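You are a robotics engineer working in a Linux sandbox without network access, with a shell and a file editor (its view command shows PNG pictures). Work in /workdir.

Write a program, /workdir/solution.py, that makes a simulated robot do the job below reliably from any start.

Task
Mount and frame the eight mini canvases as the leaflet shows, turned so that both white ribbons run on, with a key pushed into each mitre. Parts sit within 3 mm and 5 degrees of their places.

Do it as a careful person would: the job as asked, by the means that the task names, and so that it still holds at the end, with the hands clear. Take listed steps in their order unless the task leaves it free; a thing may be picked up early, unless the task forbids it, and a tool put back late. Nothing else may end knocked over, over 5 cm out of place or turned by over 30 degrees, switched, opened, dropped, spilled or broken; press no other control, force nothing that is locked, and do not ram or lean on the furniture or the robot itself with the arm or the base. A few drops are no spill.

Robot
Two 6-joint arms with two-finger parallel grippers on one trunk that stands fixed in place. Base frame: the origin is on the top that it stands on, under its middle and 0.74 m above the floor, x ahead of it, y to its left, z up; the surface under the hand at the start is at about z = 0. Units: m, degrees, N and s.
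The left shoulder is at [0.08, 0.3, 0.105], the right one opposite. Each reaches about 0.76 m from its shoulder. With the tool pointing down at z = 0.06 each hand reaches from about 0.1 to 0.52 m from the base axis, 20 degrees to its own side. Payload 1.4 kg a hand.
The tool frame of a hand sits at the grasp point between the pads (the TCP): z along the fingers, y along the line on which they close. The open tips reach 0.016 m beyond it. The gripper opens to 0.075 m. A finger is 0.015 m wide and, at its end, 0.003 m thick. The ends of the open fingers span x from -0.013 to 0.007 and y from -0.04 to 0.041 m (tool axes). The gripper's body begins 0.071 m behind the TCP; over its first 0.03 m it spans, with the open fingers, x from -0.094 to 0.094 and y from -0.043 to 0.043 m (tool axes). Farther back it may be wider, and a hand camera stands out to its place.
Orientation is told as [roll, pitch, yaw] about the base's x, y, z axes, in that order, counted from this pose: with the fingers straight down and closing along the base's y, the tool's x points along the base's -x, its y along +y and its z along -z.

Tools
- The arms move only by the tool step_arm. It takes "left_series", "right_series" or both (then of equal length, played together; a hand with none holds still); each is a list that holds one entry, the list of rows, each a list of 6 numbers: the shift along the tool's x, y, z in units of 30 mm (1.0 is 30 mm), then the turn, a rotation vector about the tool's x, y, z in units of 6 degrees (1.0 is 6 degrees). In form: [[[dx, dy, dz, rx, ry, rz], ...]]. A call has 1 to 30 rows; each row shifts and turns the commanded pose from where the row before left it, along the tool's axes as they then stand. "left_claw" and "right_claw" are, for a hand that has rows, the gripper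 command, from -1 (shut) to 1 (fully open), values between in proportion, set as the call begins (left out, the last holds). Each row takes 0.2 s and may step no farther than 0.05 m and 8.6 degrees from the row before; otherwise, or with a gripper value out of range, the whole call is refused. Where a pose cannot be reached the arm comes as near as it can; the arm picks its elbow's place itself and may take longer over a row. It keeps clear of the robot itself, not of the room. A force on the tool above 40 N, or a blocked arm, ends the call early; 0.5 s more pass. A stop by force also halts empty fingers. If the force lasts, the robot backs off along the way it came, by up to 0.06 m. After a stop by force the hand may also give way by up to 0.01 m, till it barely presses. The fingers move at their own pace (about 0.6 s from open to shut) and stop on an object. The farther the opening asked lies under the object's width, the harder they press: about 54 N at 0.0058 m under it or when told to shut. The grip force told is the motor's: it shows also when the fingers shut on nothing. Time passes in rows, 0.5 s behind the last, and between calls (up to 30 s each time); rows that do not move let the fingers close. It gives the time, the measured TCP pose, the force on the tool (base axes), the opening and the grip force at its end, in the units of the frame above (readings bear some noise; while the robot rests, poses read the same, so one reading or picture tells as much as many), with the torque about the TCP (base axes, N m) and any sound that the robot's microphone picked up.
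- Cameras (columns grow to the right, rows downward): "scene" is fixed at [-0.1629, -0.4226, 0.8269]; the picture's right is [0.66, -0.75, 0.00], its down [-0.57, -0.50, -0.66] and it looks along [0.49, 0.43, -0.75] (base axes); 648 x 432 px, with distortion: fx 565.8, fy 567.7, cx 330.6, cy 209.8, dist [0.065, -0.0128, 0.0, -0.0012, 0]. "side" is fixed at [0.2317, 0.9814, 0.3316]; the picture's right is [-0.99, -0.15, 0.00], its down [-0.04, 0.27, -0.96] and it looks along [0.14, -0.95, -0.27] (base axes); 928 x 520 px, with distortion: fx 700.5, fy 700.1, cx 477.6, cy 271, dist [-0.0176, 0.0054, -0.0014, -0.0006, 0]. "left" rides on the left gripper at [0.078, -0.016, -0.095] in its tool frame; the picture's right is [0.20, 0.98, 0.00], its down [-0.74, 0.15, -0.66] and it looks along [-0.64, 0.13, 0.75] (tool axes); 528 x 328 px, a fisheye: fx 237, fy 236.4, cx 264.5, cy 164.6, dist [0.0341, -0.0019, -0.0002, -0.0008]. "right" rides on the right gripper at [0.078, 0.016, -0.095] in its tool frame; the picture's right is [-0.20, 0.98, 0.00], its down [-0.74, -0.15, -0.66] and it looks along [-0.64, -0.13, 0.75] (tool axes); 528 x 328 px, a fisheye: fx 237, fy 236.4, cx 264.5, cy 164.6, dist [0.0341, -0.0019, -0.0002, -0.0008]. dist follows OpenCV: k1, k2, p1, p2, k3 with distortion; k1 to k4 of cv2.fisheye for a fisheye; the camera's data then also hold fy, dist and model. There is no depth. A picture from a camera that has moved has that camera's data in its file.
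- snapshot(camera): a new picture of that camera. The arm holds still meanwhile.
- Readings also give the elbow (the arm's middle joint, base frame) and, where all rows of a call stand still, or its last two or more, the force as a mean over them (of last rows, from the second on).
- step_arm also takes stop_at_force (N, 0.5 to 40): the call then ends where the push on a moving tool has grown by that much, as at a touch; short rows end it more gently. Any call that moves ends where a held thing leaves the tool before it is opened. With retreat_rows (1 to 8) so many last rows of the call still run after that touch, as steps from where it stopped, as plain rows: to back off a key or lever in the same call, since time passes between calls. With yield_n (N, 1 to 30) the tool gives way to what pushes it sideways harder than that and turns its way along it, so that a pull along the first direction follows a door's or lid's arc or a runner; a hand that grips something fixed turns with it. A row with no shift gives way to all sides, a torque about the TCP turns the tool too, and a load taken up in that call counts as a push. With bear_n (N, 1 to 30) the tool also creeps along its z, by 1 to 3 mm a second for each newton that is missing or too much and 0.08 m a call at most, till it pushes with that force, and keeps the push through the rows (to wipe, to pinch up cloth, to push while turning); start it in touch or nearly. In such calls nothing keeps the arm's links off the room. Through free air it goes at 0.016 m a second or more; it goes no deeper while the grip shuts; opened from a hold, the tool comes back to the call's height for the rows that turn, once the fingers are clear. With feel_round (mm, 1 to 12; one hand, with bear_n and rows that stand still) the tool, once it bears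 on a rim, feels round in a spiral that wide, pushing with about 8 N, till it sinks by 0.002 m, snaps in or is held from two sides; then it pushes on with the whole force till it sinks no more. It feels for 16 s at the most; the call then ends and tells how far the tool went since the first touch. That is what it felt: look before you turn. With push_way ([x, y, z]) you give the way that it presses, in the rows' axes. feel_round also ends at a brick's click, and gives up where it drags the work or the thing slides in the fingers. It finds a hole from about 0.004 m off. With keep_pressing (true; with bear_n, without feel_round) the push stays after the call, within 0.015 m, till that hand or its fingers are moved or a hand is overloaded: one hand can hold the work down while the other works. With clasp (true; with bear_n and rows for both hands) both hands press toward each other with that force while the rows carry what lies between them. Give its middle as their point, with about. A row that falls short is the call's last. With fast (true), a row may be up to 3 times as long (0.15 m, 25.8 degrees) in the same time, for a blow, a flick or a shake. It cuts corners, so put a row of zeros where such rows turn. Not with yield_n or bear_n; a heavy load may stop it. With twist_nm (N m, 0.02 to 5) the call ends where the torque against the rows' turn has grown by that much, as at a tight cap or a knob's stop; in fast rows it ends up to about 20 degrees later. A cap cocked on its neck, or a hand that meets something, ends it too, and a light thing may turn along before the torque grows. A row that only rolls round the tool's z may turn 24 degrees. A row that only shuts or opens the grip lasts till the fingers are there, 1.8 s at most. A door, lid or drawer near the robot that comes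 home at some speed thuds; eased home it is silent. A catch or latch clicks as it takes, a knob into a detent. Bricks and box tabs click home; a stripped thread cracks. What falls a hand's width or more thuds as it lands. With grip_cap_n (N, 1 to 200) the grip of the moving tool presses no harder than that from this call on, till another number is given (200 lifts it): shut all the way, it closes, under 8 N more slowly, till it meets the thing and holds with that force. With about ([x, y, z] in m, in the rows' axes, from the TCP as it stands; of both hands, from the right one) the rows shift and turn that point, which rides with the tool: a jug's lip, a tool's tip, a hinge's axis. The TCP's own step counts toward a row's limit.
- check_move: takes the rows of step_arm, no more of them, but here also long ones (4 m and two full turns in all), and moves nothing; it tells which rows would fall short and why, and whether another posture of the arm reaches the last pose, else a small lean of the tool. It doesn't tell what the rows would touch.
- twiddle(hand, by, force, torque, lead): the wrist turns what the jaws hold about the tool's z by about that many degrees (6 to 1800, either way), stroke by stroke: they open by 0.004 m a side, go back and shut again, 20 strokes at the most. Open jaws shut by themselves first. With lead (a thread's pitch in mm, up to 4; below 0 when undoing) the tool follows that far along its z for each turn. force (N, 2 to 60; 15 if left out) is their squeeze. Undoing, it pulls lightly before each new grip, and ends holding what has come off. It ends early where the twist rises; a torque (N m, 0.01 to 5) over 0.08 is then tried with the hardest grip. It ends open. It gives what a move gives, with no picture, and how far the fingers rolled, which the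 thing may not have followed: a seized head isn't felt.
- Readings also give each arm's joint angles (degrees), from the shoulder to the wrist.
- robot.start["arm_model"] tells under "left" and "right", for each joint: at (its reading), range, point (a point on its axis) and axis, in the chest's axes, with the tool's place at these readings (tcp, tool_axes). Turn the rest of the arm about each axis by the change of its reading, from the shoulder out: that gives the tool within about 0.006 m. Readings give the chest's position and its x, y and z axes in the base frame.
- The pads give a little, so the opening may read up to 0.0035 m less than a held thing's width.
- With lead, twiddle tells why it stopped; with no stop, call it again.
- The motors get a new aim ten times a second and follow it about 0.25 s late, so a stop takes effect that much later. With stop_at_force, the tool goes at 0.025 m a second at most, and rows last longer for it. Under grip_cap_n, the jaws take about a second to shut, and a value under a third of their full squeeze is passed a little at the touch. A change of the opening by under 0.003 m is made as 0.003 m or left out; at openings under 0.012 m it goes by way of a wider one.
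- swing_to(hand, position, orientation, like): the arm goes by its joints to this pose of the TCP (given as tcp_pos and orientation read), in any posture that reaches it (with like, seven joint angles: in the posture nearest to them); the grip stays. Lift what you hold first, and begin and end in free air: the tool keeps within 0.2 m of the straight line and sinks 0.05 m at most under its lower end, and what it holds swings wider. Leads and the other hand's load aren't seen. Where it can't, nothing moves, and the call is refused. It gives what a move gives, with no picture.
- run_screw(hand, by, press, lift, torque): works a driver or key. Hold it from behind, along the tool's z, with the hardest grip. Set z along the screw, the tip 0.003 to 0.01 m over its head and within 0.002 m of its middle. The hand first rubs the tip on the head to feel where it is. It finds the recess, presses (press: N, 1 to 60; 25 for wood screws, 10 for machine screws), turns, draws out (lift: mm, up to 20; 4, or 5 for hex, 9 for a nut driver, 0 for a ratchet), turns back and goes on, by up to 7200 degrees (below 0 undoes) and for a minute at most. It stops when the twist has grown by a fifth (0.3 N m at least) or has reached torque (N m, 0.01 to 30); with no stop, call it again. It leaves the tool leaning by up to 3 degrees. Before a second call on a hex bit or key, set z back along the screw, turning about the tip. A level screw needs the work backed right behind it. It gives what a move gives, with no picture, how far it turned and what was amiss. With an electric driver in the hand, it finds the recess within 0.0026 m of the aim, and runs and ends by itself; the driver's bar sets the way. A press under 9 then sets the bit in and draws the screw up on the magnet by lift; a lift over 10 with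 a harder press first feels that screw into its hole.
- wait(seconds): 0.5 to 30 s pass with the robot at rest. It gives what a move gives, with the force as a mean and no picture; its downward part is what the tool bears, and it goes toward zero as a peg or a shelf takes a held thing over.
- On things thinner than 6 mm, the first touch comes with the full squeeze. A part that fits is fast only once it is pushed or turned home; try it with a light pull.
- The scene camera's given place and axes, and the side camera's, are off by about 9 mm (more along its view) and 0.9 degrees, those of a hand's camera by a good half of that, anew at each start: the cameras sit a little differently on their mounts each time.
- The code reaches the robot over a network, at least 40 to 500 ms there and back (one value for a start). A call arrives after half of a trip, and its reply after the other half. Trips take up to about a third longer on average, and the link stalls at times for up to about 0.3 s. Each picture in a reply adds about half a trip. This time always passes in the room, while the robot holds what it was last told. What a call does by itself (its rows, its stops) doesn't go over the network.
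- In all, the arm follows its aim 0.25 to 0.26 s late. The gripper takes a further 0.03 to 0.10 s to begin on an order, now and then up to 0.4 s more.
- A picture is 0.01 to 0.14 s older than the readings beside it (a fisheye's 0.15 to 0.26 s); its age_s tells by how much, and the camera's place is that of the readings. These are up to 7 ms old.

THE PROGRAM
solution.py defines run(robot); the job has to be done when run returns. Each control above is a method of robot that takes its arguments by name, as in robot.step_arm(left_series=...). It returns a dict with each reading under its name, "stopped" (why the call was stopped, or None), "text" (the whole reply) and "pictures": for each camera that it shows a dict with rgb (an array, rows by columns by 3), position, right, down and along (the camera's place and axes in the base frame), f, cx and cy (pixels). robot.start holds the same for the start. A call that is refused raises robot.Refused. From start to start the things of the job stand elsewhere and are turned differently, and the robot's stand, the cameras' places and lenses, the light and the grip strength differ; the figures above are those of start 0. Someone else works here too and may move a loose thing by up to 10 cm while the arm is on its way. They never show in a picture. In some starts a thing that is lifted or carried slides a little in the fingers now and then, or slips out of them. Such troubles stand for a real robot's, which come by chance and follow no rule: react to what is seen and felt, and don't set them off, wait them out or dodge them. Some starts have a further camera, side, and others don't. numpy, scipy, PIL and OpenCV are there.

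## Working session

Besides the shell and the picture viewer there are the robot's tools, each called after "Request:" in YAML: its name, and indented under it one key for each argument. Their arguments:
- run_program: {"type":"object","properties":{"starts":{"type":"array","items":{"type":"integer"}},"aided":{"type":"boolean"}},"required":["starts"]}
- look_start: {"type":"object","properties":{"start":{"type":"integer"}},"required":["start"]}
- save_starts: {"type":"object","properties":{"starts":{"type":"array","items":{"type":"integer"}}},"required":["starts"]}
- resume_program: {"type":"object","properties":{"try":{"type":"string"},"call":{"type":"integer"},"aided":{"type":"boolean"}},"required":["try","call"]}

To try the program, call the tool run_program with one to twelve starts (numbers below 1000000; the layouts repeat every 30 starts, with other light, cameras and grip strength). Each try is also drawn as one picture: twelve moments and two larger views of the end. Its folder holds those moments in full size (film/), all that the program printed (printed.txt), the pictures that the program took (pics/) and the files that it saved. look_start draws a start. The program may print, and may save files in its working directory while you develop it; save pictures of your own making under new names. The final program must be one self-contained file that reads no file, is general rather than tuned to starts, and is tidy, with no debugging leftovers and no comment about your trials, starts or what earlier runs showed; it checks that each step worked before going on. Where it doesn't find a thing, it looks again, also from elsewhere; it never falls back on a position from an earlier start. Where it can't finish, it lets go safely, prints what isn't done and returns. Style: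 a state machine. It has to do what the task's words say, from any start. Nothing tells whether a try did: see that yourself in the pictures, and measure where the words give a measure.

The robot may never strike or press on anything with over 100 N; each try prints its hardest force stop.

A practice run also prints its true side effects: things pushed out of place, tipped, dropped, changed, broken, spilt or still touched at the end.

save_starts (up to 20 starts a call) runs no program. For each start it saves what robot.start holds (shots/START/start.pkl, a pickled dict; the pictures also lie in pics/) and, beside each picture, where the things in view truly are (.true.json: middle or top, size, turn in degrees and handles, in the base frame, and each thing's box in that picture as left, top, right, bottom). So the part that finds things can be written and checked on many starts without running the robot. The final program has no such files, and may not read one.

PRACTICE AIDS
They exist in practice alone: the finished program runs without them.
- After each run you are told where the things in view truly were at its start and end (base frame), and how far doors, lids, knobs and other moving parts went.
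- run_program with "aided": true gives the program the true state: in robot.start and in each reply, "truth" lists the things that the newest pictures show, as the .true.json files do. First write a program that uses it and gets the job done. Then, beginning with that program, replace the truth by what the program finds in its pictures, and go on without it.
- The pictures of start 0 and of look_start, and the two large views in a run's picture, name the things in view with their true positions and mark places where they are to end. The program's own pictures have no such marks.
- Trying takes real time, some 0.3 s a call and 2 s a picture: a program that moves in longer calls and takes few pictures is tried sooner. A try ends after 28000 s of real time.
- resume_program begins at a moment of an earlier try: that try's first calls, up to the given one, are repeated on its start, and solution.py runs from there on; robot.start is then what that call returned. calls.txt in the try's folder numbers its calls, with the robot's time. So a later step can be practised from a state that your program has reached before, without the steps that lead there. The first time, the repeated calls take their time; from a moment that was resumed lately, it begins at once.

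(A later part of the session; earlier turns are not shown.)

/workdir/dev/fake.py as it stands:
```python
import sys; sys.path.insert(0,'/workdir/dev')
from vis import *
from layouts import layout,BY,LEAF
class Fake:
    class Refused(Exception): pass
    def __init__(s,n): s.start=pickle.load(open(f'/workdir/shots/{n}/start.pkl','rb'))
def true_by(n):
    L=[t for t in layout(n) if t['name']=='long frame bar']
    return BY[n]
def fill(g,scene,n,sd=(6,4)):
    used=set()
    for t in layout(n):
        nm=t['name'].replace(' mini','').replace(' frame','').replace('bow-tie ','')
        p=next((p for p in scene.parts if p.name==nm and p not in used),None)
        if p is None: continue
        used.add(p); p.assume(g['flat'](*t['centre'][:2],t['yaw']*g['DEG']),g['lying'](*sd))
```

```bash
cd /workdir/dev && export OMP_NUM_THREADS=1 OPENBLAS_NUM_THREADS=1 && sed -n '/^\[529/,/^\[553/p' ../runs/020_start73/out.txt | cut -c1-200 | head -40; grep -h "key.*pitch" ../runs/0{16,17,18,19,20}*/out.txt | grep -v "pitch 0\|pitch -\?10" | cut -c1-170 | head -40; cat ../src/k_finder.py
```

```text
[529 859s]    LOST key False
[529 859s] approach -> search  
[531 865s] search -> search missing key 
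[533 869s] search -> search missing key 
[535 874s] search -> search missing key 
[537 878s] search -> search missing key 
[540 888s] search -> search missing key 
[542 891s] search -> search missing key 
[544 896s] search -> search missing key 
[547 907s] search -> search missing key 
[547 907s] choose -> search  
[549 911s] search -> search missing key 
[551 916s]    found key (0.654 0.150 0.000 y-34 t0) fallen roll 1
[551 916s] search -> search missing  
[551 916s]    LOST key False
[551 916s] choose -> search  (11s)
[553 933s]    found key (0.656 0.149 0.000 y-34 t0) fallen roll 1
[484 806s] bring -> aim key (0.240 -0.068 0.068 y135 t0) right cost 0.01 pitch 1 seat (0.238 -0.069 0.028 y135 t0) sb0 
[561 895s] bring -> set_down key (0.306 -0.334 0.040 y148 t0) right cost 0.88 pitch 11 STAGE (0.306 -0.334 0.000 y148 t0) sb2 
[574 915s] bring -> aim key (0.240 -0.068 0.070 y-45 t0) right cost 0.01 pitch 1 seat (0.238 -0.069 0.028 y-45 t0) sb0 
[601 958s] bring -> aim key (0.398 -0.070 0.069 y44 t0) right cost 0.27 pitch 1 seat (0.397 -0.069 0.028 y45 t0) sb2 
[376 626s] bring -> aim key (0.241 -0.181 0.068 y-135 t1) right cost 0.00 pitch 1 seat (0.241 -0.180 0.028 y-135 t0) sb0 
[419 686s] choose -> approach key (0.126 -0.347 0.000 y119 t0) right cost 1.70 pitch 20 STAGE (0.188 -0.162 0.000 y-99 t0) sb0 
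[421 692s] choose -> approach key (0.126 -0.347 0.000 y119 t0) right cost 1.78 pitch 20 STAGE (0.091 -0.510 0.000 y100 t0) sb1 
[425 696s] choose -> approach key (0.126 -0.347 0.000 y119 t0) right cost 2.19 pitch 32 STAGE (0.192 -0.545 0.000 y-162 t0) sb2 
[430 703s] choose -> approach key (0.126 -0.347 0.000 y119 t0) right cost 2.59 pitch 20 STAGE (0.091 -0.510 0.000 y100 t0) sb3 
[435 710s] choose -> approach key (0.126 -0.347 0.000 y119 t0) right cost 2.52 pitch 32 STAGE (0.192 -0.545 0.000 y-162 t0) sb4 
[442 720s] choose -> approach key (0.126 -0.347 0.000 y119 t0) right cost 2.63 pitch 32 STAGE (0.151 -0.413 0.000 y101 t0) sb5 
[447 726s] choose -> approach key (0.126 -0.347 0.000 y119 t0) right cost 2.71 pitch 20 STAGE (0.091 -0.510 0.000 y100 t0) sb6 
[452 733s] choose -> approach key (0.126 -0.347 0.000 y119 t0) right cost 3.12 pitch 32 STAGE (0.163 -0.123 0.000 y-153 t0) sb7 
[456 738s] choose -> approach key (0.126 -0.347 0.000 y120 t0) right cost 2.14 pitch 32 STAGE (0.151 -0.413 0.000 y101 t0) sb8 
[461 744s] choose -> approach key (0.126 -0.347 0.001 y119 t0) right cost 3.00 pitch 42 STAGE (0.112 -0.498 0.000 y33 t0) sb9 
[521 964s] bring -> aim key (0.242 0.119 0.069 y-134 t0) left cost 0.00 pitch 1 seat (0.240 0.118 0.028 y-135 t0) sb0 
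[537 986s] choose -> approach key (0.563 0.342 -0.000 y86 t0) left cost 1.30 pitch 28 seat (0.399 0.118 0.028 y135 t0) sb0 
[548 1006s] bring -> aim key (0.397 0.119 0.066 y135 t0) left cost 0.20 pitch 28 seat (0.399 0.118 0.028 y135 t0) sb0 
[126 1078s] choose -> approach key (0.563 0.342 -0.000 y86 t0) left cost 1.26 pitch 28 seat (0.399 0.118 0.028 y135 t0) sb0 
[137 1097s] bring -> aim key (0.398 0.117 0.068 y135 t1) left cost 0.19 pitch 28 seat (0.399 0.118 0.028 y135 t0) sb0 
[495 763s] bring -> aim key (0.398 -0.268 0.068 y-135 t0) right cost 0.01 pitch 8 seat (0.398 -0.268 0.028 y-135 t0) sb2 
[528 799s] bring -> set_down key (0.161 -0.123 0.040 y-40 t0) right cost 1.07 pitch 8 STAGE (0.162 -0.122 0.000 y-40 t0) sb3 
[655 957s] choose -> approach key (0.107 -0.406 -0.000 y5 t0) right cost 1.75 pitch 20 STAGE (0.154 -0.115 0.000 y94 t0) sb0 
[667 978s] bring -> set_down key (0.154 -0.116 0.039 y93 t0) right cost 0.82 pitch 20 STAGE (0.154 -0.115 0.000 y94 t0) sb0 
[682 1002s] bring -> aim key (0.399 -0.269 0.069 y45 t1) right cost 0.02 pitch 1 seat (0.398 -0.268 0.028 y45 t0) sb1 
[753 1065s] bring -> aim key (0.399 -0.268 0.067 y44 t0) right cost 0.02 pitch 2 seat (0.399 -0.269 0.028 y45 t0) sb2 
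[801 1115s] bring -> set_down key (0.143 -0.544 0.038 y-89 t0) right cost 1.23 pitch 2 STAGE (0.143 -0.544 0.000 y-89 t0) sb3 
[816 1140s] bring -> aim key (0.399 -0.269 0.069 y-135 t1) right cost 0.16 pitch 11 seat (0.398 -0.268 0.028 y-135 t0) sb3 
[853 1176s] bring -> aim key (0.399 -0.268 0.069 y-136 t0) right cost 0.20 pitch 11 seat (0.398 -0.268 0.028 y-135 t0) sb4 
[905 1236s] bring -> set_down key (0.166 -0.088 0.037 y90 t1) right cost 1.11 pitch 11 STAGE (0.166 -0.087 0.000 y90 t0) sb5 
[918 1260s] bring -> aim key (0.399 -0.270 0.069 y44 t1) right cost 0.01 pitch 9 seat (0.399 -0.269 0.028 y45 t0) sb6 
[965 1303s] bring -> aim key (0.399 -0.269 0.067 y45 t0) right cost 0.01 pitch 7 seat (0.399 -0.269 0.028 y45 t0) sb7 
[1002 1342s] bring -> set_down key (0.106 -0.524 0.040 y-19 t0) right cost 0.95 pitch 7 STAGE (0.105 -0.525 0.000 y-19 t0) sb8 
[1015 1360s] bring -> aim key (0.400 -0.269 0.070 y44 t1) right cost 0.02 pitch 1 seat (0.399 -0.269 0.028 y45 t0) sb9 
[1060 1403s] bring -> aim key (0.402 -0.269 0.069 y44 t1) right cost 0.02 pitch 2 seat (0.399 -0.269 0.028 y45 t0) sb10 
[1114 1458s] bring -> set_down key (0.142 -0.544 0.040 y-89 t0) right cost 1.02 pitch 3 STAGE (0.143 -0.544 0.000 y-89 t0) sb11 
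[439 867s] bring -> aim key (0.240 -0.271 0.068 y-46 t1) right cost 0.00 pitch 1 seat (0.240 -0.271 0.028 y-45 t0) sb0 
[496 970s] bring -> aim key (0.240 0.015 0.068 y45 t1) right cost 0.01 pitch 1 seat (0.242 0.018 0.028 y45 t0) sb0 
[583 1143s] choose -> approach key (0.341 0.137 -0.000 y125 t0) right cost 0.68 pitch 20 seat (0.400 0.017 0.028 y135 t0) sb5 
[596 1171s] bring -> aim key (0.399 0.017 0.067 y135 t0) right cost 0.04 pitch 20 seat (0.400 0.017 0.028 y135 t0) sb5 
# --------------------------------------------------------------------------------------
# Finding parts by their colours and silhouettes
# --------------------------------------------------------------------------------------

TINTS = {  # hue and its tolerance (degrees), least and most saturation, most brightness (the table's is 1)
    "purple": (267, 22, 0.22, 2, 9), "blue": (222, 18, 0.25, 2, 9), "teal": (182, 18, 0.25, 2, 9),
    "green": (112, 28, 0.22, 2, 9), "pink": (330, 18, 0.18, 2, 9), "red": (0, 11, 0.3, 2, 9),
    "orange": (22, 8, 0.4, 2, 9), "yellow": (53, 11, 0.3, 2, 9),
    "bar": (31.5, 7, 0.27, 0.68, 9), "key": (18, 12, 0.12, 0.52, 0.95),
}
FALLEN = spread(4, 6)  # the covariance of a part that may lie anyhow


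def likeness(hsv, material, leeway=1.0):
    """How much colours are like a material's, from 0 to 1."""
    hue, tolerance, least, most, brightest = TINTS[material]
    tests = ((leeway * tolerance - abs(wrap(hsv[..., 0] - hue, 360))) / (0.6 * tolerance),
             (hsv[..., 1] - least) / 0.1, (leeway * most - hsv[..., 1]) / 0.1, (brightest - hsv[..., 2]) / 0.2)
    return np.clip(np.minimum.reduce(tests) + 0.5, 0, 1)


def resting(poses, points, boxes):
    """The poses, raised or lowered till the points rest on the table or on level boxes."""
    points = apply(poses, points)
    ground = np.zeros(points.shape[:2])
    for T, half in boxes:
        over = (abs((points - T[:3, 3]) @ T[:3, :2]) < half[:2]).all(-1)
        ground = np.maximum(ground, over * (T[2, 3] + half[2]))
    poses[:, 2, 3] += (ground - points[..., 2]).max(1)
    return poses


class Finder:
    """Seeks one part in one view. `telling` marks the pixels where its colour would mean something."""

    def __init__(self, view, part):
        self.view, self.part, self.picture, self.scene = view, part, view.picture, view.scene
        self.depth, expected = view.foreseen(but=part)
        self.telling = view.clear & ~grown(view.enlarged(likeness(expected, part.material, 1.6) > 0.3), 3)
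        self.like = likeness(view.hsv, part.material) * self.telling

    def cover(self, poses, count, margin=0.0):
        """For the silhouette at each pose: its area in the part's colour and its telling area, in pixels."""
        _, points, normals = skin(self.part.shape, count, margin)
        seen = inv(self.picture.pose) @ poses
        points, normals = apply(seen, points), normals @ seen[:, :3, :3].swapaxes(1, 2)
        areas = np.maximum(-(points * normals).sum(-1), 0) / (points ** 2).sum(-1) ** 1.5 * self.picture.focal.prod()
        pixels = self.picture.project(points)
        return [(areas * self.picture.lookup(pixels, image)).sum(1) for image in (self.like, self.telling)]

    def overlap(self, T):
        """The shares of the silhouette, and of a rim round it, that have the part's colour."""
        (like, area), (wider_like, wider_area) = (np.ravel(self.cover(T[None], 3000, m)) for m in (0.0, 0.005))
        return like / (area + 10), (wider_like - like) / max(wider_area - area, 10)

    def patch(self, T, points):
        """The share of these points that tell anything, and the share of those that have the part's colour."""
        pixels = self.picture.pixels(apply(T, points.reshape(-1, 3)))
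        telling, like = (self.picture.lookup(pixels, image) for image in (self.telling, self.like))
        return telling.mean(), like.sum() / max(telling.sum(), 1)

    def in_sight(self, T):
        """Whether enough of the part would show to tell what it is. Of a long bar one end will do."""
        points = skin(self.part.shape, 3000, 0.005)[1]
        ends = [self.patch(T, points[points[:, 0] * sign > 0.75 * self.part.size[0]])[0] > 0.55 for sign in (1, -1)]
        shown = self.patch(T, points)[0]
        return shown > 0.55 and all(ends) or self.part.kind == "long bar" and shown > 0.68 and any(ends)

    def ends_there(self, T, least):
        """Whether the part's colour is seen to stop at so many of its ends, and to go on at none."""
        (x, y, height), stops = self.part.size, []
        for sign in (1, -1):
            patches = [self.patch(T, grid(sign * (x + np.linspace(0.002, 0.012, 5)), np.linspace(-y, y, 7), z))
                       for z in (0, height)]
            if any(shown > 0.5 for shown, _ in patches):
                stops.append(any(shown > 0.5 and like < 0.3 for shown, like in patches))
        return all(stops) and len(stops) >= least

    def is_gone(self):
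        """Whether the part would show plainly where it is believed to be, and does not."""
        T, eye = self.part.pose, self.picture.pose[:3, 3]
        points = apply(T, skin(self.part.shape, 150)[1])
        pixels, distances = self.picture.pixels(points), np.linalg.norm(points - eye, axis=1)
        unhidden = self.picture.lookup(pixels, self.view.enlarged(self.depth)) > distances - 0.01
        plain = unhidden & self.picture.lookup(pixels, self.telling) & (distances < 0.3)
        return plain.mean() > 0.6 and self.overlap(T)[0] < 0.2

    def agrees(self):
        """Whether the colours fit the believed pose."""
        inside, rim = self.overlap(self.part.pose)
        return inside > 0.2 and rim < 0.3 * inside and not (self.part.colour and self.ribbon_turn(self.part.pose))

    def blobs(self):
        """For each patch of the part's colour that could be it, the rays (base frame) through its pixels."""
        mask = cv2.morphologyEx((self.like > 0.5).astype(np.uint8), cv2.MORPH_CLOSE,
                                np.ones((9, 9) if self.part.colour else (1, 1), np.uint8))
        count, labels, stats, _ = cv2.connectedComponentsWithStats(mask)
        eye = self.picture.pose[:3, 3]
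        for label in sorted(range(1, count), key=lambda i: -stats[i, cv2.CC_STAT_AREA])[:12]:
            rays = self.picture.rays(np.argwhere(labels == label)[:, ::-1]) @ self.picture.pose[:3, :3].T
            distances = eye[2] / np.maximum(-rays[:, 2], 0.1)
            size = (distances ** 2).sum() / self.picture.focal.prod() / (4 * self.part.size[0] * self.part.size[1])
            if len(rays) > 45 and 0.25 < size < 7 and np.median(distances) < 0.45:
                yield rays

    def best_pose(self, rays, fallen):
        """The pose whose silhouette best covers a patch, found by random trials that narrow down."""
        chance, eye, (half, _, height) = np.random.default_rng(0), self.picture.pose[:3, 3], self.part.size
        count, n, centre = 160 if half > 0.05 else 90, 900 if fallen else 350, shift(z=height / 2)
        rays = rays[chance.integers(len(rays), size=(2, n))]
        ends = eye + rays * ((height / 2 + fallen * chance.uniform(0, 0.035, n) - eye[2]) / rays[..., 2])[..., None]
        along = ends[1] - ends[0]
        poses = from_vectors(ends.mean(0), np.arctan2(along[:, 1:2], along[:, :1]) * (0, 0, 1))
        poses = poses @ from_vectors(chance.normal(size=(n, 1)) * (0.25 * half, 0, 0), np.zeros((n, 3)))
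        boxes = [box for box in Room(self.scene, self.view.arm, [self.part]).low
                 if fallen and box_distance(ends[0, :40], [box]).min() < half + 0.02]
        support = np.vstack(skin(self.part.shape, 150)[:2]) - centre[:3, 3]
        steps = np.array([0.12 * half + 0.002, 0.004, 0.004, fallen * (0.12 if half > 0.05 else 0.3), fallen * 0.005 / half, 0.005 / half])
        for scale in (1.0, 0.7, 0.5, 0.3, 0.2, 0.1):
            poses = resting(poses, support, boxes)
            like, area = self.cover(poses @ inv(centre), count)
            faults = (area - 2 * like) / (like.max() + 1) + 4 * poses[:, 2, 3] + (poses[:, 2, 2] < np.cos(48 * DEG))
            best = poses[np.argsort(faults)[:10]]
            trials = chance.normal(size=(n // 2, 6)) * steps * scale
            trials[:, 5] += np.pi * (chance.random(n // 2) < 0.2)
            poses = np.vstack([best, best[chance.integers(10, size=n // 2)] @ from_vectors(trials[:, :3], trials[:, 3:])])
        return best[0] @ inv(centre)

    def ribbon_turn(self, T):
        """By how much a canvas's pose has to be turned to have its ribbon where it shows; None if that is unclear."""
        steps = np.linspace(-21, 21, 22)
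        spots = grid(steps, steps, CANVAS_HEIGHT / MM)
        middle = np.polyval(np.polyfit((-25, 0, 25), RIBBONS[self.part.colour], 2), spots[..., 0])
        ribbon, scores = np.exp(-0.5 * ((spots[..., 1] - middle) / 3.5) ** 2), []
        for quarter in range(4):
            pixels = self.picture.pixels(apply(T @ turn(2, quarter * np.pi / 2), spots * MM))
            shown = self.picture.lookup(pixels, self.view.clear)
            if shown.mean() < 0.6:
                return None
            scores.append(np.corrcoef(ribbon[shown], -self.picture.lookup(pixels, self.view.hsv)[shown][:, 1])[0, 1])
        second, best = np.sort(scores)[-2:]
        return np.argmax(scores) * np.pi / 2 if best > 0.5 and best > second + 0.15 else None

    def slot_votes(self):
        """How plainly a bar's ends show the slots in the face that is believed to have them; below 0 in the other."""
        slot = flat(BAR_MITRE[self.part.kind], 0, 135 * DEG) @ shift(y=SLOT_INSET)
        spots = np.vstack([apply(slot, grid(np.linspace(4, 9.5, 4), np.linspace(-3, 3, 4)).reshape(-1, 3) * MM),
                           grid(slot[0, 3] - np.linspace(20, 30, 4) * MM, np.linspace(-8, 8, 4) * MM).reshape(-1, 3)])
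        T, eye, votes = self.part.pose @ self.part.upright_axes, self.picture.pose[:3, 3], 0
        for end, face in itertools.product((1, -1), repeat=2):
            points = apply(T, spots * (end, 1, 1) + (0, 0, BAR_HEIGHT * (face > 0)))
            pixels, distance = self.picture.pixels(points), np.linalg.norm(eye - points[0])
            shown = self.picture.lookup(pixels, self.view.clear & self.view.enlarged(self.depth > distance - 0.005))
            if shown.all() and distance < 0.33 and face * unit(eye - points[0]) @ T[:3, 2] > 0.62:
                inside, beside = self.picture.sample(pixels.reshape(2, -1, 2))
                wood = np.median(beside, 0)
                contrast = np.percentile(np.linalg.norm(inside - wood, axis=1), 75) / np.linalg.norm(wood)
                votes += face * np.clip((contrast - 0.24) / 0.1, -1, 1)
        return votes

    def fitted(self, T, covariance):
        """The pose that the picture's edges give near T, and the share of the outline that they confirm."""
        self.part.assume(T, covariance)
        _, fit = self.scene.match(self.view.arm, self.picture, [self.part])
        self.part.pose = None
        return fit.pose(), fit.shares[0]

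    def is_convincing(self, T, share, level, in_sight):
        inside, rim = self.overlap(T)
        ends = in_sight * (1 if self.part.kind == "long bar" else 2)
        if self.part.material == "bar" and not (inside > (0.88 if level else 0.75) and self.ends_there(T, ends)):
            return False
        if self.part.material == "bar" and not level and share > 0.68:
            return True
        if level and box_distance(apply(T, [(0, 0, 0.005)]), Room(self.scene, self.view.arm).low)[0] < 0:
            return False
        return inside > 0.55 and rim < (0.2 if self.part.kind == "key" else 0.35) and share > (0.7 if level else 0.55)

    def candidates(self, fallen):
        """A fallen bar may lie among others, so that only its edges tell where it ends."""
        is_bar = self.part.material == "bar"
        for rays in self.blobs():
            T, covariance = self.best_pose(rays, fallen), FALLEN
            (inside, rim), in_sight, level = self.overlap(T), self.in_sight(T), lies_flat(T)
            if inside < 0.55 or rim > 0.6 or not (in_sight or fallen and is_bar):
                continue
            if level:
                T, covariance = flat(*T[:2, 3], yaw_of(T)), lying(3, 0.3 / self.part.size[0] ** 0.7)
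            guesses = [T @ flat(slide, 0, flip) for flip in (0, np.pi)[:1 + is_bar]
                       for slide in ((0,) if in_sight else np.arange(-0.036, 0.04, 0.012))]
            T, share = max((self.fitted(guess, covariance) for guess in guesses), key=lambda fit: fit[1])
            angle = self.ribbon_turn(T) if self.part.colour else 0
            if angle is not None and self.is_convincing(T, share, level, in_sight):
                yield T @ turn(2, angle), covariance, share

    def find(self, fallen=False):
        """Tells whether the view shows the part; if so, the belief takes it in. A fallen one may lie anyhow."""
        part, found = self.part, []
        part.pose = None
        for roll in {"bar": (0, 1, 3), "key": (0, 1)}.get(part.material, (0,)) if fallen else (0,):
            part.lay(roll)
            for tilted in {False, fallen}:
                found += [(share + 0.05 * lies_flat(T), roll, T, covariance)
                          for T, covariance, share in self.candidates(tilted)]
        if found:
            _, roll, T, covariance = max(found, key=lambda candidate: candidate[0])
            part.lay(roll)
            part.assume(T, covariance)
            self.scene.observe(self.view.arm, self.picture, [part], least=0.4)
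        return bool(found)
```

```bash
cd /workdir/dev && export OMP_NUM_THREADS=1 OPENBLAS_NUM_THREADS=1 && cat feas.py hooks.py ed.py; grep -h "state" ../runs/020_start*/out.txt | head; grep -n "strain(" ../src/*.py
```

```text
from fake import *
import time
g=load(); globals().update(g)
for s in (map(int,sys.argv[1:]) if sys.argv[1:] else range(30)):
    R=Fake(s); j=Job(R); sc=j.scene; sc.board.assume(flat(.271 if s==23 else .321,BY[s],0),lying(10,1)); sc.leaflet_places=(LEAF.get(s,0)+np.array([-3,3]))*MM; fill(g,sc,s); o=[]; t=time.time()
    if s==1: sc.parts[2].assume(flat(.624,-.472,-136*DEG),lying(1,1))
    j.survey=sv=Survey.__new__(Survey); sv.scene=sc; sv.map=grid(np.arange(-0.05, 0.75, CELL), np.arange(-0.9, 0.9, CELL)); sv.bare=sv.map[...,1]<BY[s]+.6
    if s==27: sc.parts[15].assume(flat(.642,-.225,158*DEG),lying(1,1))
    for kind in ('canvas','short bar','long bar','key'):
        todo=[p for p in sc.parts if p.kind==kind and p.pose is not None]
        o+=['?']*sum(p.kind==kind and p.pose is None for p in sc.parts)
        while todo:
            p=min(todo,key=lambda p:Planner(sc,p,j.free_seats(p)).direct().cost); c=j.plan(p)
            if not np.isfinite(c.cost) or p.detours>3: o.append('XX'+p.name[:3]); c=c._replace(seat=j.free_seats(p)[0])
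            else:
                pit=np.degrees(np.arccos(np.clip(-c.grip[2,2],-1,1))); o.append('%s%s%.1f'%('*' if c.seat is None else '',c.arm.name[0],c.cost)+('/%d'%round(pit) if pit>1 else '')+('L%d'%round(np.degrees(np.arcsin(c.grip[2,1]))) if abs(c.grip[2,1])>.01 else ''))
            if c.seat is None: p.pose=shift(z=-SPOT_HEIGHT)@c.goal; p.detours+=1
            else: p.seat=c.seat; p.pose=sc.board.pose@p.seat; todo.remove(p)
        o.append('|')
    print(s,BY[s],' '.join(o),'%.0fs'%(time.time()-t),flush=True)
import time as _t0
def _wrap(cls,name,after):
    old=getattr(cls,name)
    def f(self,*a,**k):
        t=_t0.process_time()
        try: r=old(self,*a,**k)
        except Interrupted as e:
            LOG('!!',name,type(e).__name__,str(e)[:150]); raise
        after(self,r,_t0.process_time()-t,*a,**k); return r
    f.__name__=name; setattr(cls,name,f)
def _P(T): return 'none' if T is None else '(%.3f %.3f %.3f y%.0f t%.0f)'%(*T[:3,3],np.arctan2(T[1,0],T[0,0])/DEG,tilt_of(T)/DEG)
def _state(name):
    def after(j,r,dt):
        nx=getattr(r,'__name__',None); x=''
        if name in('choose','bring') and j.carry and j.carry.arm and nx in('approach','aim','set_down','bring'):
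            c=j.carry; x='%s %s %s cost %.2f pitch %.0f %s %s sb%d'%(j.part.name,_P(j.part.place()),c.arm.name,c.cost,np.degrees(np.arccos(np.clip(-c.grip[2,2],-1,1))),'STAGE' if c.seat is None else 'seat',_P(c.goal),j.part.setbacks)+(' roll%d'%j.part.roll if j.part.roll else '')
        if name in('approach','descend') and j.part.pose is not None: x=MMD(to_vector(inv(j.grip_pose())@j.arm.tool()))
        if name=='grip': x=j.arm.opening
        if name in('aim','press','release') and j.part.pose is not None: x='%s m%d n%d %s'%(MMD(j.seat_error()),j.misses,_N[0],j.arm.force); _N[0]=0
        if name=='search' and nx=='search': x='missing '+','.join(p.name[:4] for p in j.scene.parts if p.pose is None)
        if name=='find_board': x=_P(j.scene.board.pose)
        if name=='inspect': x=' '.join('%s%.1f/%.1f'%(p.name[:2],np.linalg.norm(e[:3])*1e3,np.linalg.norm(e[3:])/DEG) for p in j.scene.parts if p.seat is not None for e in [to_vector(inv(j.scene.board.pose@p.seat)@p.pose)])
        if not(name=='search' and nx=='choose'): LOG(name,'->',nx,x,'(%.0fs)'%dt if dt>8 else '')
    _wrap(Job,name,after)
_N=[0]
for _n in 'wake find_board calibrate search choose examine approach descend grip lift bring set_down aim press release inspect recover'.split(): _state(_n)
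_wrap(Arm,'nudge',lambda *a:_N.__setitem__(0,_N[0]+1))
_wrap(Scene,'recheck',lambda s,r,dt,arm,pic,p,l: r and LOG('   MOVED',p.name,'held' if p.holder else _P(p.pose),MMD(to_vector(p.pose)) if p.holder else ''))
_wrap(Job,'lose',lambda s,r,dt,p,fallen=False: LOG('   LOST',p.name,fallen))
_wrap(Finder,'find',lambda s,r,dt,fallen=False: r and LOG('   found',s.part.name,_P(s.part.pose),'fallen roll %d'%s.part.roll if fallen else ''))
_wrap(Finder,'slot_votes',lambda s,r,dt: r and LOG('   slot',s.part.name,'roll',s.part.roll,'%.1f+%.1f'%(s.part.slot_votes,r)))
def sub(f,a,b,n=1):
    f='/workdir/'+(f if '/' in f else __import__('glob').glob('/workdir/src/'+f+'_*.py')[0][9:])
    s=open(f).read(); assert s.count(a)>=1,(f,a); assert n!=1 or s.count(a)==1,('many',f,a); open(f,'w').write(s.replace(a,b))
def between(f,a,b,new):
    f='/workdir/'+(f if '/' in f else __import__('glob').glob('/workdir/src/'+f+'_*.py')[0][9:])
    s=open(f).read(); i=s.index(a); j=s.index(b,i) if b else len(s); open(f,'w').write(s[:i]+new+s[j:])
../src/h_planner.py:170:def strain(q):
../src/h_planner.py:252:        costs = strain(q).max(-1) * (0.5 if taking else 1)
```

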